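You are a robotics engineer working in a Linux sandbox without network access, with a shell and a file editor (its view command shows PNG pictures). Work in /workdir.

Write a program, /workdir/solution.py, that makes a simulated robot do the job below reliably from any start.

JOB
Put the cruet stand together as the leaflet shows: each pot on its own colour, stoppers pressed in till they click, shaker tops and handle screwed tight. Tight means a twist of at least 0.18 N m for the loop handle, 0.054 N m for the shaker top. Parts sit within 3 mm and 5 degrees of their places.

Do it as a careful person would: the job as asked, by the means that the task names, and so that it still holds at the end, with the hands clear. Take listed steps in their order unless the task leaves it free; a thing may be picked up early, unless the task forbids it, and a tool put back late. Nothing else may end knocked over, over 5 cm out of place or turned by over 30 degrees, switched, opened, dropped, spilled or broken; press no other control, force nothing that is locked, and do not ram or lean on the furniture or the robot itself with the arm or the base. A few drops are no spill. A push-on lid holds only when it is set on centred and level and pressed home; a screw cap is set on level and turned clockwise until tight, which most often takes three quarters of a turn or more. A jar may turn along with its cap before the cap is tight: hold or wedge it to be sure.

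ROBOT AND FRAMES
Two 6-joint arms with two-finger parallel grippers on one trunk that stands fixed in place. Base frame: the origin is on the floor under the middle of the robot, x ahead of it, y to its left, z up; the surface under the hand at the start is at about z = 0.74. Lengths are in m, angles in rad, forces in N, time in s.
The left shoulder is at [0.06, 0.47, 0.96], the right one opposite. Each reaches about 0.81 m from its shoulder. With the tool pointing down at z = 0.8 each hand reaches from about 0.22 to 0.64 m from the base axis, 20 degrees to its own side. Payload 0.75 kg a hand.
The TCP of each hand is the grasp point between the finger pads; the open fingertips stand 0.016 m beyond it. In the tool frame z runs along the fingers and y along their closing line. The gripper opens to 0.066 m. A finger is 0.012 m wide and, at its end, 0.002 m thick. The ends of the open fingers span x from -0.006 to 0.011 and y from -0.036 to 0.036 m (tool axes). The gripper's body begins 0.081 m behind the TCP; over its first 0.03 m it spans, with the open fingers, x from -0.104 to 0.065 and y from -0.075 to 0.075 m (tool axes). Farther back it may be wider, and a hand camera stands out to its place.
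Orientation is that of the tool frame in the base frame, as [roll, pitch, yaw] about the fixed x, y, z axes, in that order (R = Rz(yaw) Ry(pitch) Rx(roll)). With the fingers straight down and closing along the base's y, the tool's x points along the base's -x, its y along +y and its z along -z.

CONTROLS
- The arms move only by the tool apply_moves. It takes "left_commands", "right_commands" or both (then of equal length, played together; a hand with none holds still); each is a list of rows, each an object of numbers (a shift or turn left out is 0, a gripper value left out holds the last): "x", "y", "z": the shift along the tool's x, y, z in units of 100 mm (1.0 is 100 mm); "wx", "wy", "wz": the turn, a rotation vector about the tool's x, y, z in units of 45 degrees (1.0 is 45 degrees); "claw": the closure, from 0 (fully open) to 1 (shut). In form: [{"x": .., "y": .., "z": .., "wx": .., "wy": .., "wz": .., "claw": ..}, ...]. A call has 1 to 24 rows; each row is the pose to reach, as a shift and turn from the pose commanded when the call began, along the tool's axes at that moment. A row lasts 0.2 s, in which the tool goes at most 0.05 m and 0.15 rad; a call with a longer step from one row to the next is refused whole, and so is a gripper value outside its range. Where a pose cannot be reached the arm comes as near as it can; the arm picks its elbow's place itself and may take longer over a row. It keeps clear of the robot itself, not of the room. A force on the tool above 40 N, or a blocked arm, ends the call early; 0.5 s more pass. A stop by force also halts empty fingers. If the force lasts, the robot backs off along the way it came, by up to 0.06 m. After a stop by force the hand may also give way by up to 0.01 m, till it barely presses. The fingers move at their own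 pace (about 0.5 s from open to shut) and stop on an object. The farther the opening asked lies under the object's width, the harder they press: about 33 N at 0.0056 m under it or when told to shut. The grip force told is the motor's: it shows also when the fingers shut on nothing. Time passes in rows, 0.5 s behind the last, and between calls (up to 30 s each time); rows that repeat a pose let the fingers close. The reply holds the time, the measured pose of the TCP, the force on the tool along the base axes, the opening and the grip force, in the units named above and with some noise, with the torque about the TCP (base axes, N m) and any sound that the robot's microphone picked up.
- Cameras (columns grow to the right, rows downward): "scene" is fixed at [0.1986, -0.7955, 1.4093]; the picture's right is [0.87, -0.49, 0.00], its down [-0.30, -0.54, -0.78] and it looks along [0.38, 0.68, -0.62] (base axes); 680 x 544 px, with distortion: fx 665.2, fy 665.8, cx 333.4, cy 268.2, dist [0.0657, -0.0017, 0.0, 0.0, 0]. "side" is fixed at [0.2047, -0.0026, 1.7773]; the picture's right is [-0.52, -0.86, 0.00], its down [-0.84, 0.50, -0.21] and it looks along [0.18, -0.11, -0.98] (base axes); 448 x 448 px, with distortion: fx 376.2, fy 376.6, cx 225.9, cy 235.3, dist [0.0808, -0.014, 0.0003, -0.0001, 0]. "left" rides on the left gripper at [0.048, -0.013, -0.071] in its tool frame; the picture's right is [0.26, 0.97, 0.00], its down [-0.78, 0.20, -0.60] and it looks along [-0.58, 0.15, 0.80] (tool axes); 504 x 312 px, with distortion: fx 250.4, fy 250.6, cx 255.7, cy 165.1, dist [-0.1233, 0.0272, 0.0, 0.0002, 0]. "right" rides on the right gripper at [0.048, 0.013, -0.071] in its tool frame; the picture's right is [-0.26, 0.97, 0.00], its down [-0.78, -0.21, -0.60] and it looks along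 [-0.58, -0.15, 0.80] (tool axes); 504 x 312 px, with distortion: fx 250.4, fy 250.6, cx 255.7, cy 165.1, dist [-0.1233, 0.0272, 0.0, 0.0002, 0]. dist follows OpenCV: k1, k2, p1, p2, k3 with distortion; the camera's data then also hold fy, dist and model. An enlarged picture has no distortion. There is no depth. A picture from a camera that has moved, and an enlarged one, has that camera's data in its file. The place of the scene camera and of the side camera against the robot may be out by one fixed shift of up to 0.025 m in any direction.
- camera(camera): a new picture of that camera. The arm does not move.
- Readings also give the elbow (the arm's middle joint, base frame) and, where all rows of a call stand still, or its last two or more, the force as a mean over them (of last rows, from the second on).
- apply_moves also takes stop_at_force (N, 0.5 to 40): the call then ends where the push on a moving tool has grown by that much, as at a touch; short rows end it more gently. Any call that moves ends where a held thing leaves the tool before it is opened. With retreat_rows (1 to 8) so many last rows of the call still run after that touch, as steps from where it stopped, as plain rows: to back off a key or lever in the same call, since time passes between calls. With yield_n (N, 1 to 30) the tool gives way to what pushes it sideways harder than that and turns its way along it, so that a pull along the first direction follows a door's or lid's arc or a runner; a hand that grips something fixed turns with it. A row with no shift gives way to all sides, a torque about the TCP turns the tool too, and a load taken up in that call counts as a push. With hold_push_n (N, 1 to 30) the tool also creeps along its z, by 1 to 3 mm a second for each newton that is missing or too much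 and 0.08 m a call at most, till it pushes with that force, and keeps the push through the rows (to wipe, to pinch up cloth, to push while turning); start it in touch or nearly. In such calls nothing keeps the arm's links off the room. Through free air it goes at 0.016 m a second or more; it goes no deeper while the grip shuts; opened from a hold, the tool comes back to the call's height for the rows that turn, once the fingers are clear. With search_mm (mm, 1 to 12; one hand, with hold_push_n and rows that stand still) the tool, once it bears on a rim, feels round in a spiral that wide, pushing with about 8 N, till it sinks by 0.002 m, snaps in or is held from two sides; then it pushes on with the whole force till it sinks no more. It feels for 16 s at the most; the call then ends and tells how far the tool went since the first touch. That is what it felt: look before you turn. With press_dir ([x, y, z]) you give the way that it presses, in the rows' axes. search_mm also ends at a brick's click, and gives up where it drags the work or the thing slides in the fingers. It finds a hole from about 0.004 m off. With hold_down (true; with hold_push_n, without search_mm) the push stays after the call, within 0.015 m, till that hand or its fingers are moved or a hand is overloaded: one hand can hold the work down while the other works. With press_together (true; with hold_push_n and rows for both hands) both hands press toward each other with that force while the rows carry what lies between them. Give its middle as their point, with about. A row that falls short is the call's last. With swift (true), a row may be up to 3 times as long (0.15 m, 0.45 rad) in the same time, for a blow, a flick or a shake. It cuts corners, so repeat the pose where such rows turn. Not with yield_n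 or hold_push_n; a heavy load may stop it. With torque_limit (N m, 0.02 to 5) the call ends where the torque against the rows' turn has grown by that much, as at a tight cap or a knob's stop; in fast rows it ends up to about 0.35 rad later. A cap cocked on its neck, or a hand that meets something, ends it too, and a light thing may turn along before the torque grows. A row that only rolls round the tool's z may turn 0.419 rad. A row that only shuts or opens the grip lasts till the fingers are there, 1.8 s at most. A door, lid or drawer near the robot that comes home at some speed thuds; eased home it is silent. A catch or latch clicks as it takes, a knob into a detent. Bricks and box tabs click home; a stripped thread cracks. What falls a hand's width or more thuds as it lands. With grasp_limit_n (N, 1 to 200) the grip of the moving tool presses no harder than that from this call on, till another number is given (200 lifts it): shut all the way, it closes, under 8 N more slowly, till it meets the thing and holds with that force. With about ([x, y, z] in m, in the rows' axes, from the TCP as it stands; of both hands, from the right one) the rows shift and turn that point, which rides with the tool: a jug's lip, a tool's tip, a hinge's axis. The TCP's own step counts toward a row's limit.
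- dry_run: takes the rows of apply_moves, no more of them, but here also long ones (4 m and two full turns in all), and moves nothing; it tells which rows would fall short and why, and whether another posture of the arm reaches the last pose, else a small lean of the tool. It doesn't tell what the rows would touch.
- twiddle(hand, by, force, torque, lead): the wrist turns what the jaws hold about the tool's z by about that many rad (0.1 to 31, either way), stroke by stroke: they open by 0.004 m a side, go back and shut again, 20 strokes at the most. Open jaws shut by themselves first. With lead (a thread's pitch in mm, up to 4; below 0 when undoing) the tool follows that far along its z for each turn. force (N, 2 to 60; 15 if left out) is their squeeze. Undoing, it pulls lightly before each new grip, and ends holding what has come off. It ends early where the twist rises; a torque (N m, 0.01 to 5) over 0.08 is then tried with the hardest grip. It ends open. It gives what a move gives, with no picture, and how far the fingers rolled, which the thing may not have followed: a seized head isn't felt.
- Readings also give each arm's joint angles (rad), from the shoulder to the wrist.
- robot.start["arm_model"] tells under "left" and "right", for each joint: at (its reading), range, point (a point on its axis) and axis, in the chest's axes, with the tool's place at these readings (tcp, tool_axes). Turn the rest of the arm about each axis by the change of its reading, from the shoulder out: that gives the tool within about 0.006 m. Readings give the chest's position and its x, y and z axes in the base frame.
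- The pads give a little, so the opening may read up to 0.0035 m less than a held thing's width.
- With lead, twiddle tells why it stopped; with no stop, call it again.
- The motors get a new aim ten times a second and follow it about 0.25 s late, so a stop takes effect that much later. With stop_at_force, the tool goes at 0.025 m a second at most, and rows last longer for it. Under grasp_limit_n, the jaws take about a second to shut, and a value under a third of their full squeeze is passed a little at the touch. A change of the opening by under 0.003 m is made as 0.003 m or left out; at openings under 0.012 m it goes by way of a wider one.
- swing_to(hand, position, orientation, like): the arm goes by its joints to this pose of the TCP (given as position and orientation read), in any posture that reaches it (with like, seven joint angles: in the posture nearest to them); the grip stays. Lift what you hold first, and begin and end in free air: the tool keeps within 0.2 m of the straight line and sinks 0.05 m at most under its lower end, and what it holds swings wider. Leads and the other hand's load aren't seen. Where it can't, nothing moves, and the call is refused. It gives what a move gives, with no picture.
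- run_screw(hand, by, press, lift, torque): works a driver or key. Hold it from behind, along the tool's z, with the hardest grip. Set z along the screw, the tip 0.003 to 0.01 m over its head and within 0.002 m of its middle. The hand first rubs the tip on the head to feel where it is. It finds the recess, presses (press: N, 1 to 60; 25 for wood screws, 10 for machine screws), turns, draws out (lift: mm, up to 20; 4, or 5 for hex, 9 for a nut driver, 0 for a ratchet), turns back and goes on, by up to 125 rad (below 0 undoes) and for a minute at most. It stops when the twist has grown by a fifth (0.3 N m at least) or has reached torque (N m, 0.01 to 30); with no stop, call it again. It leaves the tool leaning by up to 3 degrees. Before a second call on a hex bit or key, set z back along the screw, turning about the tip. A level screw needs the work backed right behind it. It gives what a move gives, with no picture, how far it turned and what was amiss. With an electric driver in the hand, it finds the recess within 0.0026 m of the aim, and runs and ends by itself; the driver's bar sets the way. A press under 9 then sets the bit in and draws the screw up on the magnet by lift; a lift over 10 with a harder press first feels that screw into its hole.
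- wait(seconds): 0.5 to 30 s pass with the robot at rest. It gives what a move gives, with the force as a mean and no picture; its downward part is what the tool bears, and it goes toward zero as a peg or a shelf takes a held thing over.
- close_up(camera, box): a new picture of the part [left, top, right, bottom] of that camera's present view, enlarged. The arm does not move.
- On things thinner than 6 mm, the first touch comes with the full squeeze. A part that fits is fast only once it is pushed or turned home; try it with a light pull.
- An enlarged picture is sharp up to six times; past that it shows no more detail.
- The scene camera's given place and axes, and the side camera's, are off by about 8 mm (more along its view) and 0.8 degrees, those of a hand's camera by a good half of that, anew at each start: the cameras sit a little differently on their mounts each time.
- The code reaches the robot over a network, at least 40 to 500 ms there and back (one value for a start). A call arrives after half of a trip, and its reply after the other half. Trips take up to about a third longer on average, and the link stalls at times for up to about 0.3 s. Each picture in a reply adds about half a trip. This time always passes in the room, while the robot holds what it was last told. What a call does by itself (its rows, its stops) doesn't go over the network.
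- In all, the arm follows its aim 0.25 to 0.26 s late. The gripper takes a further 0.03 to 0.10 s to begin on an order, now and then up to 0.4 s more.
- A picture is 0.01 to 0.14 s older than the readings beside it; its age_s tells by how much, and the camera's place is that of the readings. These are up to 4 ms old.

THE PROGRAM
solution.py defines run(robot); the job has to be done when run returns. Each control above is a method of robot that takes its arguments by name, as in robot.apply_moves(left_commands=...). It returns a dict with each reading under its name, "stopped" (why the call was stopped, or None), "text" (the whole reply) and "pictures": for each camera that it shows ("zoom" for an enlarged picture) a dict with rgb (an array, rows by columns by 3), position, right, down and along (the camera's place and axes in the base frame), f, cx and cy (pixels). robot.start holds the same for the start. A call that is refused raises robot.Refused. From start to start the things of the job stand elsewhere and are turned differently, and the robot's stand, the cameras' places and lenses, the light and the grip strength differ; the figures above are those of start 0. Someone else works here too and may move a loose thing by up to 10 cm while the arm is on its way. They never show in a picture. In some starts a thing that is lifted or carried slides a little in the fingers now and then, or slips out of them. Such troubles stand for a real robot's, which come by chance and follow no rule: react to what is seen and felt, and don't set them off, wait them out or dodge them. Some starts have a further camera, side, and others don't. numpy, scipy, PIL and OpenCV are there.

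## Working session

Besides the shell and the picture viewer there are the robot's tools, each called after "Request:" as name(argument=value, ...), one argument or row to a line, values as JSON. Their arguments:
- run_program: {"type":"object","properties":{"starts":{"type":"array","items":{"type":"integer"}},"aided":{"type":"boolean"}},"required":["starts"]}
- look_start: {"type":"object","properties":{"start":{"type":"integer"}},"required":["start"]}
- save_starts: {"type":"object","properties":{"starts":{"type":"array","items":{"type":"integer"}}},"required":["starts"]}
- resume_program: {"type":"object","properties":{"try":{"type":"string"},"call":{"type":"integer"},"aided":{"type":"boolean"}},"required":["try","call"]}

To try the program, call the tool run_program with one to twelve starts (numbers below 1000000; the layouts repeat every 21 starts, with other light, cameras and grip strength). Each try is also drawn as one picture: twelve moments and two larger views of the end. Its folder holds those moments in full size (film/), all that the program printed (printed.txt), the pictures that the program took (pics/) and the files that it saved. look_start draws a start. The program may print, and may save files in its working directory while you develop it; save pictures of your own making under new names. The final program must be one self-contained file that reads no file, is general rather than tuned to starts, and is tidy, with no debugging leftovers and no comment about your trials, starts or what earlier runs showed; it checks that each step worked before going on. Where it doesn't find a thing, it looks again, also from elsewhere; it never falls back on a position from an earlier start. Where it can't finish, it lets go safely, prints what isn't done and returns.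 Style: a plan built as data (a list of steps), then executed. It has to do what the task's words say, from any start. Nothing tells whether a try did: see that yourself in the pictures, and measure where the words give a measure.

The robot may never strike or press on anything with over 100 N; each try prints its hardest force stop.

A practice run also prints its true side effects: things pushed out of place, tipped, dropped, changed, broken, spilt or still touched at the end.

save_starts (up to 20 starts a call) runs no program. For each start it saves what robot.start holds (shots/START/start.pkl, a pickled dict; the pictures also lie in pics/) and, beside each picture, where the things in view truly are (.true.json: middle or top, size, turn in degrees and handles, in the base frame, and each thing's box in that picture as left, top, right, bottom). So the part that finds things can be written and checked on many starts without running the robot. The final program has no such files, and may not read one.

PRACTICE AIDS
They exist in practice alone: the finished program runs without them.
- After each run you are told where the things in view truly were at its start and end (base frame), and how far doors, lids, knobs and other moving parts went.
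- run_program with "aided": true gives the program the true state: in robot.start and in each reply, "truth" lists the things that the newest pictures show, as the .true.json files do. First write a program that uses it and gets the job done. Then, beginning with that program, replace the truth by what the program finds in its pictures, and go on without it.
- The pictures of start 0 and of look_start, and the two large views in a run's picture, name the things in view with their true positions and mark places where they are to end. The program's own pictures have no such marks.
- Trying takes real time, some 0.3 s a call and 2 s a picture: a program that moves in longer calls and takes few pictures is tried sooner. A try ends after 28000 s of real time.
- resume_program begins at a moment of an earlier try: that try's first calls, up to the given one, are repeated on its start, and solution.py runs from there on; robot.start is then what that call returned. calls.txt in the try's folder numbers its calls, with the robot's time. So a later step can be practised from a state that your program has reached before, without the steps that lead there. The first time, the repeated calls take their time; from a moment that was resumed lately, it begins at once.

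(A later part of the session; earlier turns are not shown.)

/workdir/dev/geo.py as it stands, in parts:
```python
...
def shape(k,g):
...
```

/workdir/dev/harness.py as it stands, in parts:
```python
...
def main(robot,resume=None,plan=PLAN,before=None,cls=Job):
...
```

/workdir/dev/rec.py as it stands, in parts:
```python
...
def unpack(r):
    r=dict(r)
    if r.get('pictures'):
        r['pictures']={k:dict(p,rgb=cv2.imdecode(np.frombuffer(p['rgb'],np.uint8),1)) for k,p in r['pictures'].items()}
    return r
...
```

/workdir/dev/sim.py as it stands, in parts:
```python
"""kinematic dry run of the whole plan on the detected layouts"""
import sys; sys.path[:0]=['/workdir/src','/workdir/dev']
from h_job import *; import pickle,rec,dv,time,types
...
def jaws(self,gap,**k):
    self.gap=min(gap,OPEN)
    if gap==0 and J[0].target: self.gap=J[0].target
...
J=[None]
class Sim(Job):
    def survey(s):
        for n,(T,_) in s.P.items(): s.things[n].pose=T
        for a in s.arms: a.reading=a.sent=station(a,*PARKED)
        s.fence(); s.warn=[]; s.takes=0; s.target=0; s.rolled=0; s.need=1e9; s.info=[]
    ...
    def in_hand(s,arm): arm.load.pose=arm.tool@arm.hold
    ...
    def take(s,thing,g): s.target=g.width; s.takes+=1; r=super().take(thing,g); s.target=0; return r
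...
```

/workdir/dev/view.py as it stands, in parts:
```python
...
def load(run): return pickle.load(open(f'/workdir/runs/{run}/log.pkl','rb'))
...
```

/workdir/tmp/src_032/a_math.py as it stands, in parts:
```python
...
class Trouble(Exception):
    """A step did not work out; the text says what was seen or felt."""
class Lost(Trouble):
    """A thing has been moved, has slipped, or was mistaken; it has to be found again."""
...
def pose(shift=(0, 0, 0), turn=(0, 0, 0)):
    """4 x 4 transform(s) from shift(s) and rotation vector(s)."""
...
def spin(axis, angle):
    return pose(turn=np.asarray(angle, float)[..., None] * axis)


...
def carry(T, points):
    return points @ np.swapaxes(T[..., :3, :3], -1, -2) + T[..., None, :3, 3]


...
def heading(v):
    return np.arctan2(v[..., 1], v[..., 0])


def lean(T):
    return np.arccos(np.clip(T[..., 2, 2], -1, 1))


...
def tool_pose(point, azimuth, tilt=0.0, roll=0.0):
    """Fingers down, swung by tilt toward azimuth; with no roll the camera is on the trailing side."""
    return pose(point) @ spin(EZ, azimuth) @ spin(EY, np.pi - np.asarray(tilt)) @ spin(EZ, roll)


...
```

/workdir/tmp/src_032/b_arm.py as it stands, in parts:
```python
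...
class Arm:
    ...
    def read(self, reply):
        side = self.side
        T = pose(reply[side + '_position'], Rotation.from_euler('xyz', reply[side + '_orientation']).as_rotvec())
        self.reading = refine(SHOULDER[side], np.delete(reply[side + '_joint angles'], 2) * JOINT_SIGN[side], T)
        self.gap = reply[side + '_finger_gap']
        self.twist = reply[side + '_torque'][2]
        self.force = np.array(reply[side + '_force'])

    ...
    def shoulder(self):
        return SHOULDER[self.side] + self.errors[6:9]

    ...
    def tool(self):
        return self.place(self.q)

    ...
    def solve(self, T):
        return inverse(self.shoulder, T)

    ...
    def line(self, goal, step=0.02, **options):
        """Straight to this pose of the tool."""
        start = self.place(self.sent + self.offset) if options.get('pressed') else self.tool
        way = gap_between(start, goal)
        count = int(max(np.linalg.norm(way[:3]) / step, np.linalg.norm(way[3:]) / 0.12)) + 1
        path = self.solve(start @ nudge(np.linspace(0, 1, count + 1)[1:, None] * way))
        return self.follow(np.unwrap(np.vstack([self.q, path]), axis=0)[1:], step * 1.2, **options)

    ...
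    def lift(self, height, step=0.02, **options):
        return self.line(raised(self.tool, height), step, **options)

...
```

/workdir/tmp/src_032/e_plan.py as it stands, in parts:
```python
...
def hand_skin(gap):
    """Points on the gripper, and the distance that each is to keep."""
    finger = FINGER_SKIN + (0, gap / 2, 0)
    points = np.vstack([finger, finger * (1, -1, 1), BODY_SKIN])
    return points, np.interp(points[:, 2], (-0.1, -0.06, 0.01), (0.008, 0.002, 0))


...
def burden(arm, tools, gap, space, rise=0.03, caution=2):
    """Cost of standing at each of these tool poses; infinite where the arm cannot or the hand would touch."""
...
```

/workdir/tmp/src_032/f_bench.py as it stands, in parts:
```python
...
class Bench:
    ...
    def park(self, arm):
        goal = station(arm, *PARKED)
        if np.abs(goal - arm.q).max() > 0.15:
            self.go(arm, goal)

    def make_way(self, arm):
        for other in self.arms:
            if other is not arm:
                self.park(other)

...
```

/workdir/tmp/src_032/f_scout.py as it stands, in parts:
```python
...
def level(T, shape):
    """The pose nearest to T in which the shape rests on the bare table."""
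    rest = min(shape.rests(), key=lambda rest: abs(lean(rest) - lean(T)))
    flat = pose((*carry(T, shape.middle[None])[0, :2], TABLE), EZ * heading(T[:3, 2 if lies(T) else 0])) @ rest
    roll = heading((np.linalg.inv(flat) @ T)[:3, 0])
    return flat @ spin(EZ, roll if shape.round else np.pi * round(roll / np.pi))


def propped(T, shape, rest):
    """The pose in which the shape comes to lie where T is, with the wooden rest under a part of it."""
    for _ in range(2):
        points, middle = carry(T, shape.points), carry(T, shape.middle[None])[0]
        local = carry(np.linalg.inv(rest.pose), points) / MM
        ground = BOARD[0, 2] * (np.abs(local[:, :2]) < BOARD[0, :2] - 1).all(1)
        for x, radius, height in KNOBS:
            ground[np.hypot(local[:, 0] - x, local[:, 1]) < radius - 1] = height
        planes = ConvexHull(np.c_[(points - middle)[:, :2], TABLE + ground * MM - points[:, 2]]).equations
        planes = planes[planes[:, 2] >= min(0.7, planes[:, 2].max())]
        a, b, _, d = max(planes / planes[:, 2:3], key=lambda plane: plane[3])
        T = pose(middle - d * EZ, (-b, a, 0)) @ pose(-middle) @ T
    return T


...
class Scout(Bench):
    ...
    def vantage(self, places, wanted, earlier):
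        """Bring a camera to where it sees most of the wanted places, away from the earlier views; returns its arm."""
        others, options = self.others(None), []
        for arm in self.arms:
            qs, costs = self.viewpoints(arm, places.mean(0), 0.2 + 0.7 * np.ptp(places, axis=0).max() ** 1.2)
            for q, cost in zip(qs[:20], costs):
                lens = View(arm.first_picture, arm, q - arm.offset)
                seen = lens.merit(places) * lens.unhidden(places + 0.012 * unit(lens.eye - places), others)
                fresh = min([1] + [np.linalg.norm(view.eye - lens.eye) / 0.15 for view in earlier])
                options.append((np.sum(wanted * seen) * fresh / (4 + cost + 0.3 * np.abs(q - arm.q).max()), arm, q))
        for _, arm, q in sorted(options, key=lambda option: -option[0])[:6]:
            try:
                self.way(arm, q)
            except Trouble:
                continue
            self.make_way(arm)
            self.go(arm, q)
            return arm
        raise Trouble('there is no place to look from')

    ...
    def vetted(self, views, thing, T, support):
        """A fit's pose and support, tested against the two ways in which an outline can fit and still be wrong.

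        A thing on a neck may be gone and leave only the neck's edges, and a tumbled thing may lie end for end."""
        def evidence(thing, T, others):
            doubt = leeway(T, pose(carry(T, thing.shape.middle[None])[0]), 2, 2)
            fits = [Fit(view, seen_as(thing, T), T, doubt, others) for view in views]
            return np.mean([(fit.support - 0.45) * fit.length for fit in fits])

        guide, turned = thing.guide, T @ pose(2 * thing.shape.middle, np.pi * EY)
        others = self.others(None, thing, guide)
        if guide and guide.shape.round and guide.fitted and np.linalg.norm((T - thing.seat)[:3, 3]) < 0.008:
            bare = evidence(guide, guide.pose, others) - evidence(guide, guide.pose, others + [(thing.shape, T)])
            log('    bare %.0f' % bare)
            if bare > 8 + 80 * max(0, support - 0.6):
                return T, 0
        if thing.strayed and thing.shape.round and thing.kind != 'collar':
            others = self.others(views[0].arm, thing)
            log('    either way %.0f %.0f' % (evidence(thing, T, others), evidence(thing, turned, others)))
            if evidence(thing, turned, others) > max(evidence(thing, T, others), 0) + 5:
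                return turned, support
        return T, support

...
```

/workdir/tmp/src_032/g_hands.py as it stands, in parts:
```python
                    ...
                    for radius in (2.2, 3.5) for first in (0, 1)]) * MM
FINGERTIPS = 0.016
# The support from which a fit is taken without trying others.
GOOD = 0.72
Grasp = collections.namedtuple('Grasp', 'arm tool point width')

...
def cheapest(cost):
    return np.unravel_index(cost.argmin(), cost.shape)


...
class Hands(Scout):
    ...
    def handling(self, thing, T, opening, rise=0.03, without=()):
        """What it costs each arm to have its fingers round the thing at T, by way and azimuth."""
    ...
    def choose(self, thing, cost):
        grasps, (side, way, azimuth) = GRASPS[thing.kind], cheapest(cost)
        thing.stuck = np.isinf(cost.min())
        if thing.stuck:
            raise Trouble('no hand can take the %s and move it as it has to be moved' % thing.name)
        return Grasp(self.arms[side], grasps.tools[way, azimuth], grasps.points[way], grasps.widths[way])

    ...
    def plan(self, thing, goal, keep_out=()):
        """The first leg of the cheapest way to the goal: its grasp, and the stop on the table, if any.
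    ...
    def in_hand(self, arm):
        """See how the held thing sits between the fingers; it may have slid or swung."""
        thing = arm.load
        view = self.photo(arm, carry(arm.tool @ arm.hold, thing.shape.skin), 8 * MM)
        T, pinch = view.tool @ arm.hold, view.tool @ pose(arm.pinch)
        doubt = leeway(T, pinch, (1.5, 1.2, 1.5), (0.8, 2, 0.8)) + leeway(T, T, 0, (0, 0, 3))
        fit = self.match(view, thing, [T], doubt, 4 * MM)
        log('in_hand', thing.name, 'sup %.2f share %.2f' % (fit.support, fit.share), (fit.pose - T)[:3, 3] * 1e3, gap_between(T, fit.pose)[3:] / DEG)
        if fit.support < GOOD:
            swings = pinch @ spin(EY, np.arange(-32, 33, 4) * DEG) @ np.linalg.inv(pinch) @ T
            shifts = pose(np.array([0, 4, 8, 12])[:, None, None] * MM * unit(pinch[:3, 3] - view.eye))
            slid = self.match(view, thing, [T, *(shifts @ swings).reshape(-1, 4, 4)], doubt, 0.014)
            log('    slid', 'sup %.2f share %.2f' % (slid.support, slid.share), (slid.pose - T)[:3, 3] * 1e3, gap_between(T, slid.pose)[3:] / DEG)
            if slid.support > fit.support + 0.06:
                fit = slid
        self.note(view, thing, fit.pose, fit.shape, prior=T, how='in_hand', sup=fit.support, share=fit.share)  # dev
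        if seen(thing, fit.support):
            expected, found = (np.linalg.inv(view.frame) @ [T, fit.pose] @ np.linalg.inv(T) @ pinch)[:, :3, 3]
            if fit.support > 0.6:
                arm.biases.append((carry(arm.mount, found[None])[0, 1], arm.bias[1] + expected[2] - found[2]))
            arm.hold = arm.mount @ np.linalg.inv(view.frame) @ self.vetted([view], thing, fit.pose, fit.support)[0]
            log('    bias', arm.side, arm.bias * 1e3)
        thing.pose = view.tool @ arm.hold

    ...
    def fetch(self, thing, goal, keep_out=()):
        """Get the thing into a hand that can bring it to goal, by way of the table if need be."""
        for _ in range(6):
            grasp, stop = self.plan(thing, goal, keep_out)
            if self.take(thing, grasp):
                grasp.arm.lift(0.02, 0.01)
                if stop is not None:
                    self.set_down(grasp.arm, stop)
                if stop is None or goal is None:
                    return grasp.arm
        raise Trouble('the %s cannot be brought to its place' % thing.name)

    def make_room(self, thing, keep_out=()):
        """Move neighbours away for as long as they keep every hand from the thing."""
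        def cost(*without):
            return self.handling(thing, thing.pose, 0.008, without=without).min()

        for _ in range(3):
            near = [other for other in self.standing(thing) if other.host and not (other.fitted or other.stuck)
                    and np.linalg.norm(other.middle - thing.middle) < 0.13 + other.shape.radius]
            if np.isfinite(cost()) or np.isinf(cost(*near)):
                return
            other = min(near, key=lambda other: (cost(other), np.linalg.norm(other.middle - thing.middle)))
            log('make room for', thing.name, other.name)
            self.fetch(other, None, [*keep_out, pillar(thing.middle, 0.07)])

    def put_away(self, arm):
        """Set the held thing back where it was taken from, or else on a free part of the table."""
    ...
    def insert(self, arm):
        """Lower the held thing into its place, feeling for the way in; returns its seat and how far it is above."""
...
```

```bash
cd /workdir && cat src/c_shape.py
```

```text
from b_arm import *


# -------------------------------------------------------------------- shapes

def thinned(rows, count):
    """About count of the rows, evenly spread but with no regular stride."""
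    return rows[np.arange(len(rows)) * 0.618034 % 1 * len(rows) < count]


class Shape:
    """Turned pieces, each a profile of (radius, height) in mm that runs from the foot outward and up.

    A piece is (profile, frame, creases): creases lists the corners that show as a line."""

    def __init__(self, *pieces, lines=(), solids=(), step=1.6):
        self.shiny, self.round, self.flat = False, len(pieces) == 1, len(pieces) > 2
        rows, cones = [], []
        for profile, frame, creases in pieces:
            profile = np.array(profile, float)
            run = np.diff(profile, axis=0)
            normal = unit(run[:, ::-1] * (1, -1))
            closed = np.allclose(profile[0], profile[-1])
            for i, ((r, z), (dr, dz)) in enumerate(zip(profile, run)):
                cones.append(np.r_[frame[:3, 3], frame[:3, 2], np.array([r, z, dr, dz]) * MM])
                convex = run[i - 1, 0] * dz - run[i - 1, 1] * dr > 0
                if r > 0 and (i or closed) and (convex or i in creases):
                    a = np.linspace(0, 2 * np.pi, int(2 * np.pi * r / step) + 6, endpoint=False)
                    rows.append(self.edge(frame, a, (r, z), None, normal[i - 1], normal[i], 0, i in creases))
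                if normal[i, 0] > 0.05:
                    count = int(round(np.hypot(dr, dz) / step))
                    for t in (np.arange(count) + 0.5) / max(count, 1):
                        rows.append(self.edge(frame, np.arange(48) * np.pi / 24, profile[i] + t * run[i],
                                              unit(run[i]), normal[i], normal[i], np.pi / 48, False))
        for a, b in np.array(lines, float).reshape(-1, 2, 3):
            points = np.linspace(a, b, int(np.linalg.norm(b - a) / step) + 2)[1:-1] * MM
            rows.append(np.hstack([points, np.tile(np.r_[unit(b - a), EZ, EZ, 2], (len(points), 1))]))
        rows = np.vstack(rows)
        self.points, self.tangents, self.faces = rows[:, :3], rows[:, 3:6], rows[:, 6:12].reshape(-1, 2, 3)
        self.crease, self.ruled = rows[:, 12] > 0, rows[:, 12] > 1
        self.levels = (self.faces * self.points[:, None]).sum(2)
        self.cones = np.array(cones)
        self.middle = EZ * (self.points[:, 2].min() + self.points[:, 2].max()) / 2
        self.radius = np.linalg.norm(self.points - self.middle, axis=1).max()
        walls = self.cones[self.cones[:, 9] > 1.1 * MM]
        self.solids = np.vstack([walls, np.reshape(solids, (-1, 10))])
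        self.skin = self.points[np.unique(np.round(self.points / (self.radius / 6)), axis=0, return_index=True)[1]]
        inward = np.where(self.ruled[:, None], self.middle - self.points, -self.faces.sum(1))
        self.core = thinned(self.points + min(4 * MM, self.radius / 5) * unit(inward), 24)

    @staticmethod
    def edge(frame, a, at, along, before, after, half, crease):
        def swept(v, angle):
            return np.stack([v[0] * np.cos(angle), v[0] * np.sin(angle), v[1] + 0 * angle], 1) @ frame[:3, :3].T
        tangent = swept((1, 0), a + np.pi / 2) if along is None else swept(along, a)
        return np.hstack([swept(at, a) * MM + frame[:3, 3], tangent, swept(before, a - half),
                          swept(after, a + half), np.full((len(a), 1), crease)])

    def outline(self, eye, up):
        """Points and tangents of the edges that show from eye, in the shape's own frame."""
        facing = self.faces @ eye - self.levels
        front = facing > 0
        marked = (front[:, 0] != front[:, 1]) | (self.crease & front.any(1))
        if self.shiny:
            # Where polished metal mirrors the table it hardly shows; what shows is the part that mirrors the room.
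            bright = front & (2 * facing * (self.faces @ up) > ((eye - self.points) @ up)[:, None])
            marked = (bright[:, 0] != bright[:, 1]) | self.ruled
        pick = thinned(np.flatnonzero(marked), 600)
        pick = pick[~self.hides(eye, self.points[pick] + 0.15 * MM * unit(self.faces[pick].sum(1)))]
        return self.points[pick], self.tangents[pick]

    def rests(self):
        """The poses in which the shape can stay put on the table, with its middle over the origin."""
        if self.flat:
            return [np.eye(4)]
        section = (self.points - self.middle)[:, ::2]
        hull, poses = section[ConvexHull(section).vertices], []
        for a, b in zip(hull, np.roll(hull, 1, 0)):
            along = unit(b - a)
            down = unit(a - (a @ along) * along)
            if down[0] > -1e-3 and a @ along < -2 * MM and b @ along > 2 * MM:
                poses.append(pose((0, 0, a @ down), EY * np.arctan2(down[0], -down[1])) @ pose(-self.middle))
        return sorted(poses, key=lean)

    def leaning(self, angle):
        """The shape tipped by this angle, with its middle over the origin and its lowest point on the table."""
        T = spin(EY, angle) @ pose(-self.middle)
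        return raised(T, -carry(T, self.points)[:, 2].min())

    def polished(self):
        twin = copy.copy(self)
        twin.shiny = True
        return twin

    def hides(self, eye, points):
        length = np.linalg.norm(points - eye, axis=1)[:, None]
        ray = (points - eye) / length
        start, axis = eye - self.cones[:, :3], self.cones[:, 3:6]
        r0, z0, dr, dz = self.cones[:, 6:].T
        height, climb = (start * axis).sum(1), ray @ axis.T
        u0, u1 = r0 * dz + dr * (height - z0), dr * climb
        rr, rd, dd = (start ** 2).sum(1) - height ** 2, ray @ start.T - height * climb, 1 - climb ** 2
        a, b, c = dz ** 2 * dd - u1 ** 2, dz ** 2 * rd - u0 * u1, dz ** 2 * rr - u0 ** 2
        flat = np.abs(dz) < 1e-9
        square = np.where(flat, 0, b * b - a * c)
        hit = np.zeros(len(points), bool)
        for sign in (1, -1):
            t = (sign * np.sqrt(np.abs(square)) - b) / np.where(np.abs(a) < 1e-20, 1e-20, a)
            r, z = np.sqrt(np.abs(rr + 2 * t * rd + t * t * dd)) - r0, height + t * climb - z0
            share = (r * dr + z * dz) / (dr * dr + dz * dz)
            hit |= ((square >= 0) & (t > 0) & (t < length - 0.5 * MM) & (np.abs(share - 0.5) <= 0.5)
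                    & (np.abs(r * dz - z * dr) < 1e-8)).any(1)
        return hit


def piece(profile, creases=(), at=(0, 0, 0), turn=(0, 0, 0)):
    return profile, pose(np.array(at) * MM, turn), creases


def rod(start, end, radius):
    way = np.subtract(end, start)
    return np.r_[np.array(start) * MM, unit(way), radius * MM, 0, 0, np.linalg.norm(way) * MM]


def around(index, radius=56.0):
    return radius * np.cos(index * np.pi / 3), radius * np.sin(index * np.pi / 3), 0


def finger_skin():
    """Points round a finger, in the tool frame and counted from its pad."""
    sections = np.array([(-75, -27, 36, 9, 35), (-57, -27, 39, 8, 32), (-48, -25, 30, 8, 29), (-34, -20, 24.5, 6, 22),
                         (-8, -10.5, 15, 4, 11), (16, -4, 7.5, 1.5, 2.5)])
    points = []
    for z in np.r_[-75:-8:9, -8:17:4]:
        back, front, inner, outer = (np.interp(z, sections[:, 0], column) for column in sections.T[1:])
        across = np.interp((0, 0.1, 0.3, 0.55, 0.8, 0.98, 1), (0, 1), (back, front))
        points += [(x, y, z) for x, y in zip(across, np.r_[inner, outer * np.array([0.7, 1, 1, 1, 0.75]), 1.5])]
    return np.array(points) * MM


FINGER_SKIN = finger_skin()
# The finger as the camera sees it: two convex pieces between three rings of corners.
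FINGER_RINGS = np.array([[(-5, 0, 16), (-3, 2.5, 16), (8, 2.5, 16), (7, 0, 16)],
                         [(-12, 2, -14), (-8, 12, -14), (14, 17, -14), (16, 1, -14)],
                         [(-25, 6, -52), (-20, 29, -52), (24, 34, -52), (28, 8, -52)]]) * MM
FINGER_FACES = [ConvexHull(np.vstack(FINGER_RINGS[k:k + 2])).equations for k in range(2)]
WELLS = ('brown', 'green', 'white', 'yellow', 'black', 'red')
WELL_RADIUS = (22.2, 22.2, 19.2, 19.2, 19.2, 22.2)
LOOP_HEIGHT = 117
BOARD = np.array([(99.8, 25.8, 9.5), (-99.8, 25.8, 9.5), (-99.8, -25.8, 9.5), (99.8, -25.8, 9.5)])
# Place along the board, radius and height of the rest's peg and of its sockets.
KNOBS = ((-76.2, 3.8, 29.5), (-24, 10.9, 22), (26, 10.9, 22), (76, 10.9, 22))
TUBE = np.stack([21 + 4 * np.cos(np.arange(21) * np.pi / 10), 4 * np.sin(np.arange(21) * np.pi / 10)], 1).round(9)
SHAPES = {
    'base': Shape(piece([(0, 0), (85.45, 0), (85.45, 11), (84.45, 12), (0, 12)]),
                  piece([(4, 12), (4, 73), (3, 74), (0, 74)]),
                  *[piece([(r + 1.4, 16), (r + 0.1, 14), (0, 14)], (1,), around(i)) for i, r in enumerate(WELL_RADIUS)],
                  step=2.5),
    'gallery': Shape(piece([(0, 0), (10.5, 0), (10.5, 19.2), (9.7, 20), (5.4, 20), (4.6, 19.2), (4.6, 2)], (5,)),
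                     *[piece([(r + 0.3, 0), (r + 2.65, 0), (r + 2.65, 7.3), (r + 2.45, 7.5), (r + 0.9, 7.5),
                              (r + 0.3, 6.9), (r + 0.3, 0)], (), around(i)) for i, r in enumerate(WELL_RADIUS)],
                     lines=[carry(spin(EZ, i * np.pi / 3), np.array([(10, y, 7), (53 - r, y, 7)]))
                            for i, r in enumerate(WELL_RADIUS) for y in (-2.8, 2.8)],
                     solids=[rod((0, 0, 3.5), np.add(around(i, 36), (0, 0, 3.5)), 3.5) for i in range(6)], step=2.5),
    'collar': Shape(piece([(4.6, 1.3), (5.9, 0), (9.15, 0), (10, 0.85), (10, 29.15), (9.15, 30), (5.9, 30), (4.6, 28.7),
                           (4.6, 1.3)], (0, 3, 4, 7)), step=1.2),
    'cruet': Shape(piece([(0, 0), (20.3, 0), (21.1, 0.8), (21.1, 69), (10.95, 91.6), (10.95, 107.4), (10.35, 108),
                          (8, 108), (7.1, 107.1), (7.1, 80)], (8,))),
    'shaker': Shape(piece([(0, 0), (16.9, 0), (18.1, 1.2), (18.1, 51.8), (17.2, 52.6), (14.3, 52.6), (14.3, 60),
                           (13.3, 61), (11.4, 61), (11.1, 60.7), (11.1, 30)], (9,))),
    'crock': Shape(piece([(0, 0), (17.1, 0), (18.1, 1), (18.1, 51.7), (17.8, 52), (15.5, 52), (14.75, 51.25),
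                          (14.75, 4)], (6,))),
    'liner': Shape(piece([(0, 0), (12.85, 0), (14.1, 1.25), (14.1, 42), (18, 42), (18, 50.6), (17.6, 51), (12.15, 51),
                          (11, 49.85), (11, 4)], (8,))),
    'lid': Shape(piece([(0, 0), (10.2, 0), (10.2, 6.4), (18.1, 6.4), (18.1, 8.9), (5.3, 11), (7.1, 14.3), (7.1, 23.4),
                        (3.9, 27), (0, 27)], (8,)), step=1.2),
    'top': Shape(piece([(0, 0), (18.05, 0), (18.05, 10.15), (15.6, 16.4), (10.1, 20), (0, 20)], (3, 4)), step=1.2),
    'stopper': Shape(piece([(0, 0), (4.9, 0), (6.35, 1.45), (6.35, 11.1), (9.75, 11.1), (10.45, 11.8), (10.45, 14.1),
                            (9.75, 14.8), (7.1, 14.8), (10, 20.1), (10, 30.1), (6.2, 35), (0, 35)], (11,)), step=1),
    'handle': Shape(piece([(0, 0), (12, 0), (12.2, 0.2), (12.2, 4.8), (12, 5), (8.5, 5), (6.55, 96), (0, 96)]),
                    piece(TUBE, (), (0, 0, LOOP_HEIGHT), EY * np.pi / 2),
                    solids=[rod((-4, 0, LOOP_HEIGHT), (4, 0, LOOP_HEIGHT), 22)]),
    'rest': Shape(*[piece([(r, 9.5), (r, h), (7, h), (7, 9.5)], (1, 2), (x, 0, 0)) for x, r, h in KNOBS[1:]],
                  *[piece([(r, 9.5), (r, h), (0, h)], (), (x, 0, 0)) for x, r, h in KNOBS[:1]],
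                  lines=np.stack([BOARD, np.roll(BOARD, 1, 0)], 1), step=2.5,
                  solids=[rod((-100, y, 5), (100, y, 5), 5.5) for y in np.linspace(-21.5, 21.5, 6)]),
}
```

```bash
cd /workdir && cat > tmp/e1.py <<'E'
import sys; sys.path.insert(0,'/workdir/dev'); from ed import *
sub(G,"FINGERTIPS = 0.016\n","FINGERTIPS = 0.016\n# Where a thing passes from one hand to the other.\nMEETING = (0.36, 0, 1.03)\n")
sub(G,'''        for _ in range(6):
            grasp, stop = self.plan(thing, goal, keep_out)
''','''        for _ in range(6):
            if thing.kind == 'top' and lean(thing.pose) > 2.5:
                self.turn_over(thing)
                continue
            grasp, stop = self.plan(thing, goal, keep_out)
''')
sub(G,'''    def make_room(self, thing, keep_out=()):''','''    def turn_over(self, thing):
        """Turn a thing that is too low to be rolled over on the table end for end, by passing it from hand to hand."""
        slants = np.pi - lean(thing.pose @ GRASPS[thing.kind].tools)
        grasp = self.choose(thing, self.handling(thing, thing.pose, 0.008) + (slants / 0.3) ** 2)
        if not self.take(thing, grasp):
            return
        giver, taker = sorted(self.arms, key=lambda arm: arm is not grasp.arm)
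        places = (pose(MEETING, (np.copysign(np.pi / 2, taker.shoulder[1]), 0, 0)) @ spin(EZ, AZIMUTHS)
                  @ pose(-thing.middle) @ thing.pose)
        crosswise = heading(grasp.tool[:3, 1]) + AZIMUTHS[::18]
        tools = tool_pose(grasp.point, crosswise, np.pi - lean(thing.pose)) @ pose((-1.2 * MM, 0, 7 * MM - FINGERTIPS))
        offers, space = places @ np.linalg.inv(giver.hold), self.space()
        cost = burden(giver, offers, OPEN, space)[:, None] + burden(taker, places[:, None] @ tools, OPEN, space)
        log('turn over', giver.side, '%.1f' % cost.min())
        if np.isinf(cost.min()):
            raise Trouble('there is no room to turn the %s over' % thing.name)
        place, way = cheapest(cost)
        giver.lift(0.02, 0.01)
        self.go(giver, giver.solve(offers[place]))
        self.in_hand(giver)
        if self.take(thing, grasp._replace(arm=taker, tool=tools[way])):
            giver.load, taker.source = None, end_for_end(giver.source, thing.shape)
            giver.jaws(grasp.width + 0.012)
            giver.line(giver.tool @ pose(-0.07 * EZ))
        self.put_away(taker if taker.load else giver)

    def make_room(self, thing, keep_out=()):''')
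sub(G,'''        thing = arm.load
        thing.pose = arm.source
''','''        self.make_way(arm)
        thing = arm.load
        thing.pose = arm.source
''')
sub(F,"            if other is not arm:\n","            if other is not arm and not other.load:\n")
sub(S,"guide, turned = thing.guide, T @ pose(2 * thing.shape.middle, np.pi * EY)","guide, turned = thing.guide, end_for_end(T, thing.shape)")
sub(S,"def propped(T, shape, rest):",'''def end_for_end(T, shape):
    return T @ pose(2 * shape.middle, np.pi * EY)


def propped(T, shape, rest):''')
E
python3 tmp/e1.py && cat dev/sim.py | head -120; ls runs/031_start130/
```

```text
"""kinematic dry run of the whole plan on the detected layouts"""
import sys; sys.path[:0]=['/workdir/src','/workdir/dev']
from h_job import *; import pickle,rec,dv,time,types
np.set_printoptions(precision=2,suppress=True,linewidth=220)
def follow(self,path,*a,**k):
    path=np.reshape(path,(-1,6)); self.reading=self.sent=path[-1]-self.offset
    m=np.minimum(path-JOINT_LOW,JOINT_HIGH-path).min()
    if m<-.12 or path[:,2].min()<.3: log('   !! limit',path[np.minimum(path-JOINT_LOW,JOINT_HIGH-path).min(1).argmin()]/DEG); J[0].warn.append('limit')
Arm.follow=follow
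def jaws(self,gap,**k):
    self.gap=min(gap,OPEN)
    if gap==0 and J[0].target: self.gap=J[0].target
Arm.jaws=jaws; Arm.relax=lambda s:None
def press(s,goal,n): s.force=np.array([0,0,n]); s.snaps+=n>15
Arm.press=press
def roll(s,a,p): s.reading=s.sent=s.reading+a*np.eye(6)[5]; J[0].rolled+=max(a,0); s.twist=.5 if J[0].rolled>J[0].need else 0
Arm.roll=roll
J=[None]
class Sim(Job):
    def survey(s):
        for n,(T,_) in s.P.items(): s.things[n].pose=T
        for a in s.arms: a.reading=a.sent=station(a,*PARKED)
        s.fence(); s.warn=[]; s.takes=0; s.target=0; s.rolled=0; s.need=1e9; s.info=[]
    def measure(s,arm,thing,*a): return types.SimpleNamespace(pose=thing.pose,support=1,share=1)
    def review(s,*a): pass
    def in_hand(s,arm): arm.load.pose=arm.tool@arm.hold
    def inspect(s,thing,*a): s.vantage(carry(thing.pose,thing.shape.core),1,[]); return thing.pose,1
    def facing(s,g): s.vantage(s.vantage(carry(g.pose,g.shape.core),1,[]) and carry(g.pose,g.shape.core),1,[]); return g.pose
    def find_base(s): s.vantage(s.base.skin,1,[]); s.base.pose=s.base.pose@spin(EZ,s.dice.uniform(-.6,.6))
    def take(s,thing,g): s.target=g.width; s.takes+=1; r=super().take(thing,g); s.target=0; return r
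    def set_down(s,arm,stop): s.info.append(arm.load.name.replace(' ','_')); super().set_down(arm,stop)
    def drag(s,g): s.info.append('DRAG%.0f'%(100*np.linalg.norm(g-s.base.pose[:3,3]))); super().drag(g)
    def screw(s,t): s.target=THREADS[t.kind].width; s.rolled=0; s.need=(1.5 if t.kind=='top' else 4)*2*np.pi; super().screw(t); s.target=0
    def sweep(s,*a): r=super().sweep(*a); s.info.append('%.0f'%(np.ptp(r[1][:,5])/DEG)); return r
    def recover(s,t):
        if t: s.warn.append(str(t))
        super().recover(t)
def sim(n,seed=0):
    f=open(f'/workdir/tmp/sim_{n}.txt','w'); LOG[:]=[lambda *a:print(*a,file=f,flush=True)]
    R=type('R',(),dict(start=rec.unpack(rec.read(dv.RUNS[n])[0][2]),Refused=KeyError)); b=J[0]=Sim(R); b.P=pickle.load(open(f'/workdir/tmp/det_{n}.pkl','rb')); b.dice=np.random.default_rng(seed)
    t0=time.time(); left,why=b.carry_out(PLAN); b.withdraw()
    print(n,'%.0fs'%(time.time()-t0),'takes',b.takes,b.base.pose[:2,3],*b.info,b.warn or '',('FAIL',left[0]) if left else '',flush=True); return b
if __name__=='__main__':
    for n in sys.argv[1:]: sim(int(n))
calls.txt
film
film.png
log.txt
pics
printed.txt
rec.pkl
solution.py
state_1124.pkl
state_131.pkl
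state_203.pkl
state_239.pkl
state_271.pkl
state_315.pkl
state_350.pkl
state_385.pkl
state_417.pkl
state_428.pkl
state_453.pkl
state_464.pkl
state_492.pkl
state_499.pkl
state_528.pkl
state_561.pkl
state_588.pkl
state_686.pkl
state_718.pkl
state_822.pkl
state_852.pkl
state_880.pkl
state_910.pkl
state_948.pkl
```

```bash
cd /workdir && cat > tmp/t50.py <<'E'
import sys; sys.path[:0]=['/workdir/dev']
from sim import *; import sim as S
from scipy.spatial import cKDTree
plain=Arm.follow; least=[9]
def follow(self,path,*a,**k):
    other=[x for x in J[0].arms if x is not self][0]; tree=cKDTree(carry(other.tool,hand_skin(other.gap)[0]))
    P=np.vstack([self.q,np.reshape(path,(-1,6))]); qs=np.vstack([np.linspace(a_,b_,25) for a_,b_ in zip(P,P[1:])])
    d=tree.query(carry(self.place(qs),hand_skin(self.gap)[0]))[0].min(1)
    if d.min()<.09: print('     ',self.side,'from %.0f least %.0f to %.0f'%(d[0]*1e3,d.min()*1e3,d[-1]*1e3),(P[-1]/DEG).round())
    plain(self,path,*a,**k)
Arm.follow=follow
for n in map(int,sys.argv[1:]):
  for name in ('first top','second top'):
    LOG[:]=[lambda *a:a[0] in('turn over','TROUBLE') and print('   ',*a)]
    R=type('R',(),dict(start=rec.unpack(rec.read(dv.RUNS[n])[0][2]),Refused=KeyError)); b=J[0]=Sim(R); b.P=pickle.load(open(f'/workdir/tmp/det_{n}.pkl','rb')); b.survey()
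    t=b.things[name]; t.pose=end_for_end(level(t.pose,t.shape),t.shape); print(n,name,t.middle)
    try: b.make_room(t); b.turn_over(t); print('    ->',t.middle,lean(t.pose)/DEG,b.warn)
    except Trouble as e: print('    !!',e)
E
ls tmp/det_*.pkl | head -3; python3 tmp/t50.py 21 22 23 2>&1 | cut -c1-160
```

```text
tmp/det_21.pkl
tmp/det_22.pkl
tmp/det_23.pkl
21 first top [ 0.44 -0.28  0.75]
    turn over right 0.5
      left from 471 least 55 to 55 [ -34.   16.  116. -114.   66.   47.]
      left from 55 least 26 to 26 [ -39.   20.  110. -118.   61.   47.]
      left from 26 least 22 to 22 [ -41.   21.  107. -119.   59.   47.]
      right from 20 least 20 to 64 [ 32.  15. 118. 113.  67.  42.]
      right from 64 least 64 to 465 [-15. -21. 107.  -0.  93.   0.]
    !! there is no place to put the first top down
21 second top [ 0.52 -0.25  0.75]
    turn over right 0.5
      left from 471 least 55 to 55 [ -34.   16.  116. -114.   66.   48.]
      left from 55 least 26 to 26 [ -39.   20.  110. -118.   61.   47.]
      left from 26 least 22 to 22 [ -41.   21.  107. -119.   59.   47.]
      right from 20 least 20 to 64 [ 32.  15. 118. 113.  67.  42.]
      right from 64 least 64 to 465 [-15. -21. 107.  -0.  93.   0.]
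    !! there is no place to put the second top down
22 first top [ 0.36 -0.12  0.75]
    turn over right 0.5
      left from 471 least 55 to 55 [ -34.   16.  116. -114.   66.   48.]
      left from 55 least 26 to 26 [ -39.   20.  110. -118.   61.   47.]
      left from 26 least 22 to 22 [ -41.   21.  107. -119.   59.   47.]
      right from 20 least 20 to 64 [ 32.  15. 118. 113.  67.  42.]
      right from 64 least 64 to 465 [-15. -21. 107.  -0.  93.   0.]
    -> [ 0.33 -0.02  0.75] 0.0 []
22 second top [0.4  0.01 0.75]
    turn over left 0.5
      right from 469 least 55 to 55 [ 34.  16. 116. 114.  66. -29.]
      right from 55 least 25 to 25 [ 39.  20. 110. 118.  61. -28.]
      right from 25 least 19 to 19 [ 41.  21. 107. 119.  59. -28.]
      left from 20 least 20 to 61 [-31.  12. 112. -98.  62. -76.]
      left from 61 least 61 to 466 [ 15. -21. 107.   0.  93.  -0.]
    -> [0.4  0.01 0.75] 0.0 []
23 first top [ 0.54 -0.23  0.75]
    turn over right 0.5
      left from 471 least 55 to 55 [ -34.   16.  116. -114.   66.   47.]
      left from 55 least 26 to 26 [ -39.   20.  110. -118.   61.   47.]
      left from 26 least 22 to 22 [ -41.   21.  107. -119.   59.   46.]
      right from 20 least 20 to 64 [ 32.  15. 118. 113.  67.  42.]
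      right from 64 least 64 to 465 [-15. -21. 107.  -0.  93.   0.]
    !! there is no place to put the first top down
23 second top [0.28 0.19 0.75]
    turn over left 0.5
      right from 471 least 55 to 55 [ 34.  16. 116. 114.  66. -48.]
      right from 55 least 26 to 26 [ 39.  20. 110. 118.  61. -47.]
      right from 26 least 22 to 22 [ 41.  21. 107. 119.  59. -47.]
      left from 20 least 20 to 64 [ -32.   15.  118. -113.   67.  -42.]
      left from 64 least 64 to 465 [ 15. -21. 107.   0.  93.  -0.]
    -> [ 0.32 -0.08  0.75] 0.0 []
```

```bash
cd /workdir && cat > tmp/e2.py <<'E'
import sys; sys.path.insert(0,'/workdir/dev'); from ed import *
sub(G,"            giver.load, taker.source = None, end_for_end(giver.source, thing.shape)\n","            giver.load = None\n")
sub(S,"guide, turned = thing.guide, end_for_end(T, thing.shape)","guide, turned = thing.guide, T @ pose(2 * thing.shape.middle, np.pi * EY)")
sub(S,'''def end_for_end(T, shape):
    return T @ pose(2 * shape.middle, np.pi * EY)


''','')
sub('/workdir/tmp/t50.py','end_for_end(level(t.pose,t.shape),t.shape)','level(t.pose,t.shape)@pose(2*t.shape.middle,np.pi*EY)')
E
python3 tmp/e2.py; (python3 tmp/t50.py 21 22 23 24 25 26 27 28 29 30 > tmp/o1.txt 2>&1 &  python3 tmp/t50.py 31 32 33 34 35 36 37 38 39 40 41 > tmp/o2.txt 2>&1; wait); cat tmp/o1.txt tmp/o2.txt | grep -E -- "->|!!|Error" | sort | uniq -c | sort -rn | head -50; cat tmp/o[12].txt | grep least | awk '{print $5}' | sort -n | head -3
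```

```text
      5     -> [0.32 0.01 0.75] 0.0 []
      3     -> [ 0.38 -0.03  0.75] 0.0 []
      2     -> [0.44 0.18 0.75] 0.0 []
      2     -> [0.44 0.02 0.75] 0.0 []
      2     -> [0.42 0.13 0.75] 0.0 []
      2     -> [0.41 0.1  0.75] 0.0 []
      2     -> [0.35 0.01 0.75] 0.0 []
      2     -> [ 0.41 -0.1   0.75] 0.0 []
      2     -> [ 0.33 -0.05  0.75] 0.0 []
      2     -> [ 0.3  -0.06  0.75] 0.0 []
      1     -> [0.48 0.08 0.75] 0.0 []
      1     -> [0.45 0.03 0.75] 8.537736462515939e-07 []
      1     -> [0.44 0.01 0.75] 0.0 []
      1     -> [0.42 0.04 0.75] 0.0 []
      1     -> [0.39 0.13 0.75] 0.0 []
      1     -> [0.36 0.07 0.75] 8.537736462515939e-07 []
      1     -> [0.35 0.04 0.75] 8.537736462515939e-07 []
      1     -> [0.35 0.01 0.75] 1.2074182697257333e-06 []
      1     -> [0.33 0.02 0.75] 0.0 []
      1     -> [0.3  0.09 0.75] 0.0 []
      1     -> [0.3  0.06 0.75] 1.2074182697257333e-06 []
      1     -> [ 0.44 -0.05  0.75] 0.0 []
      1     -> [ 0.36 -0.06  0.75] 1.2074182697257333e-06 []
      1     -> [ 0.36 -0.03  0.75] 0.0 []
      1     -> [ 0.36 -0.02  0.75] 0.0 []
      1     -> [ 0.35 -0.08  0.75] 0.0 []
      1     -> [ 0.31 -0.04  0.75] 1.2074182697257333e-06 []
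      1     -> [ 0.31 -0.04  0.75] 0.0 []
15
18
19
```

```bash
cd /workdir && cat >> dev/harness.py <<'E'
class Flipper(Job):
    def flip(s,thing):
        if thing.strayed: return
        s.make_room(thing); s.turn_over(thing); log('FLIPPED',lean(thing.pose)/DEG); s.park(s.arms[0]); s.park(s.arms[1]); raise Lost(thing)
    def right(s,thing):
        if getattr(thing,'righted',0): return
        log('RIGHTING',lean(thing.pose)/DEG); s.make_room(thing); s.fetch(thing,None); thing.righted=1; log('RIGHTED',lean(thing.pose)/DEG)
E
cat > solution.py <<'E'
import sys; sys.path[:0]=['/workdir/dev']
import harness
def run(robot): harness.main(robot, plan=[('find','base'),('flip','first top'),('right','first top'),('flip','second top'),('right','second top')], cls=harness.Flipper)
E
```

```text
(no output)
```

Request:
run_program(
  starts=[23,31],
)

```text
start 23: the program ran to its end; ended at 566 s after 367 calls; force stops 0; side effects: none; picture: runs/036_start23/film.png
truly, at the start (base frame, m): cruet base middle [0.501, -0.085, 0.777], turned -93.0 degrees; spacer collar middle [0.619, -0.178, 0.755], turned -107.0 degrees; ring gallery middle [0.535, 0.129, 0.75], turned 174.0 degrees; oil cruet middle [0.493, -0.32, 0.794], turned -18.0 degrees; vinegar cruet middle [0.683, -0.336, 0.794], turned -31.0 degrees; sauce cruet middle [0.42, -0.324, 0.794], turned 80.0 degrees; salt shaker middle [0.627, -0.082, 0.77], turned -10.0 degrees; mustard crock middle [0.372, -0.169, 0.766], turned -157.0 degrees; mustard liner middle [0.347, -0.29, 0.765], turned -1.0 degrees; mustard lid middle [0.279, -0.231, 0.753], turned 145.0 degrees; pepper shaker middle [0.589, -0.305, 0.77], turned -82.0 degrees; loop handle middle [0.316, 0.266, 0.748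], turned 128.0 degrees; oil stopper middle [0.302, 0.008, 0.75], turned -156.0 degrees; vinegar stopper middle [0.435, 0.096, 0.75], turned -20.0 degrees; sauce stopper middle [0.396, 0.033, 0.756], turned -1.0 degrees; shaker top middle [0.279, 0.187, 0.75], turned 40.0 degrees
truly, at the end (base frame, m): cruet base middle [0.501, -0.085, 0.777], turned -93.0 degrees; spacer collar middle [0.619, -0.178, 0.755], turned -107.0 degrees; ring gallery middle [0.535, 0.129, 0.75], turned 174.0 degrees; oil cruet middle [0.493, -0.32, 0.794], turned -18.0 degrees; vinegar cruet middle [0.683, -0.336, 0.794], turned -31.0 degrees; sauce cruet middle [0.42, -0.324, 0.794], turned 80.0 degrees; salt shaker middle [0.627, -0.082, 0.77], turned -10.0 degrees; mustard crock middle [0.372, -0.169, 0.766], turned -157.0 degrees; mustard liner middle [0.347, -0.29, 0.765], turned -1.0 degrees; mustard lid middle [0.279, -0.231, 0.753], turned 145.0 degrees; pepper shaker middle [0.589, -0.305, 0.77], turned -82.0 degrees; loop handle middle [0.316, 0.266, 0.748], turned 128.0 degrees; oil stopper middle [0.302, 0.008, 0.75], turned -156.0 degrees; sauce stopper middle [0.396, 0.033, 0.756], turned -1.0 degrees; shaker top middle [0.297, -0.159, 0.75], turned 151.0 degrees; shaker top middle [0.324, -0.099, 0.75], turned 126.0 degrees
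At "flip first top": the first top is not where it was expected.
At "flip second top": the second top is not where it was expected.
DONE calls 367 clock 566 real 679 cpu 61 rss 498

start 31: the program ran to its end; ended at 649 s after 369 calls; force stops 0; side effects: none; picture: runs/036_start31/film.png
truly, at the start (base frame, m): cruet base middle [0.48, -0.086, 0.777], turned -91.0 degrees; spacer collar middle [0.439, 0.182, 0.755], turned -123.0 degrees; ring gallery middle [0.581, 0.12, 0.75], turned -86.0 degrees; oil cruet middle [0.615, -0.04, 0.794], turned 62.0 degrees; vinegar cruet middle [0.628, -0.301, 0.794], turned -107.0 degrees; sauce cruet middle [0.686, -0.367, 0.794], turned 76.0 degrees; salt shaker middle [0.378, -0.324, 0.77], turned -164.0 degrees; mustard crock middle [0.341, -0.394, 0.766], turned -25.0 degrees; mustard liner middle [0.348, -0.109, 0.765], turned 20.0 degrees; mustard lid middle [0.638, -0.132, 0.753], turned -169.0 degrees; pepper shaker middle [0.485, -0.335, 0.77], turned 48.0 degrees; loop handle middle [0.329, 0.293, 0.748], turned 179.0 degrees; oil stopper middle [0.484, 0.233, 0.75], turned -100.0 degrees; vinegar stopper middle [0.292, 0.171, 0.75], turned 162.0 degrees; sauce stopper middle [0.366, -0.221, 0.75], turned 168.0 degrees; shaker top middle [0.441, -0.235, 0.75], turned 165.0 degrees
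truly, at the end (base frame, m): cruet base middle [0.48, -0.086, 0.777], turned -91.0 degrees; spacer collar middle [0.439, 0.182, 0.755], turned -123.0 degrees; ring gallery middle [0.581, 0.12, 0.75], turned -86.0 degrees; oil cruet middle [0.615, -0.04, 0.794], turned 62.0 degrees; vinegar cruet middle [0.628, -0.301, 0.794], turned -107.0 degrees; sauce cruet middle [0.686, -0.367, 0.794], turned 76.0 degrees; salt shaker middle [0.378, -0.324, 0.77], turned -164.0 degrees; mustard crock middle [0.341, -0.394, 0.766], turned -25.0 degrees; mustard liner middle [0.348, -0.109, 0.765], turned 20.0 degrees; mustard lid middle [0.638, -0.132, 0.753], turned -169.0 degrees; pepper shaker middle [0.485, -0.335, 0.77], turned 48.0 degrees; loop handle middle [0.329, 0.293, 0.748], turned 179.0 degrees; oil stopper middle [0.484, 0.233, 0.75], turned -100.0 degrees; vinegar stopper middle [0.292, 0.171, 0.75], turned 162.0 degrees; sauce stopper middle [0.366, -0.221, 0.75], turned 168.0 degrees; shaker top middle [0.442, -0.231, 0.75], turned -156.0 degrees
At "flip first top": the first top is not where it was expected.
At "flip second top": the second top is not where it was expected.
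DONE calls 369 clock 649 real 744 cpu 74 rss 533
```

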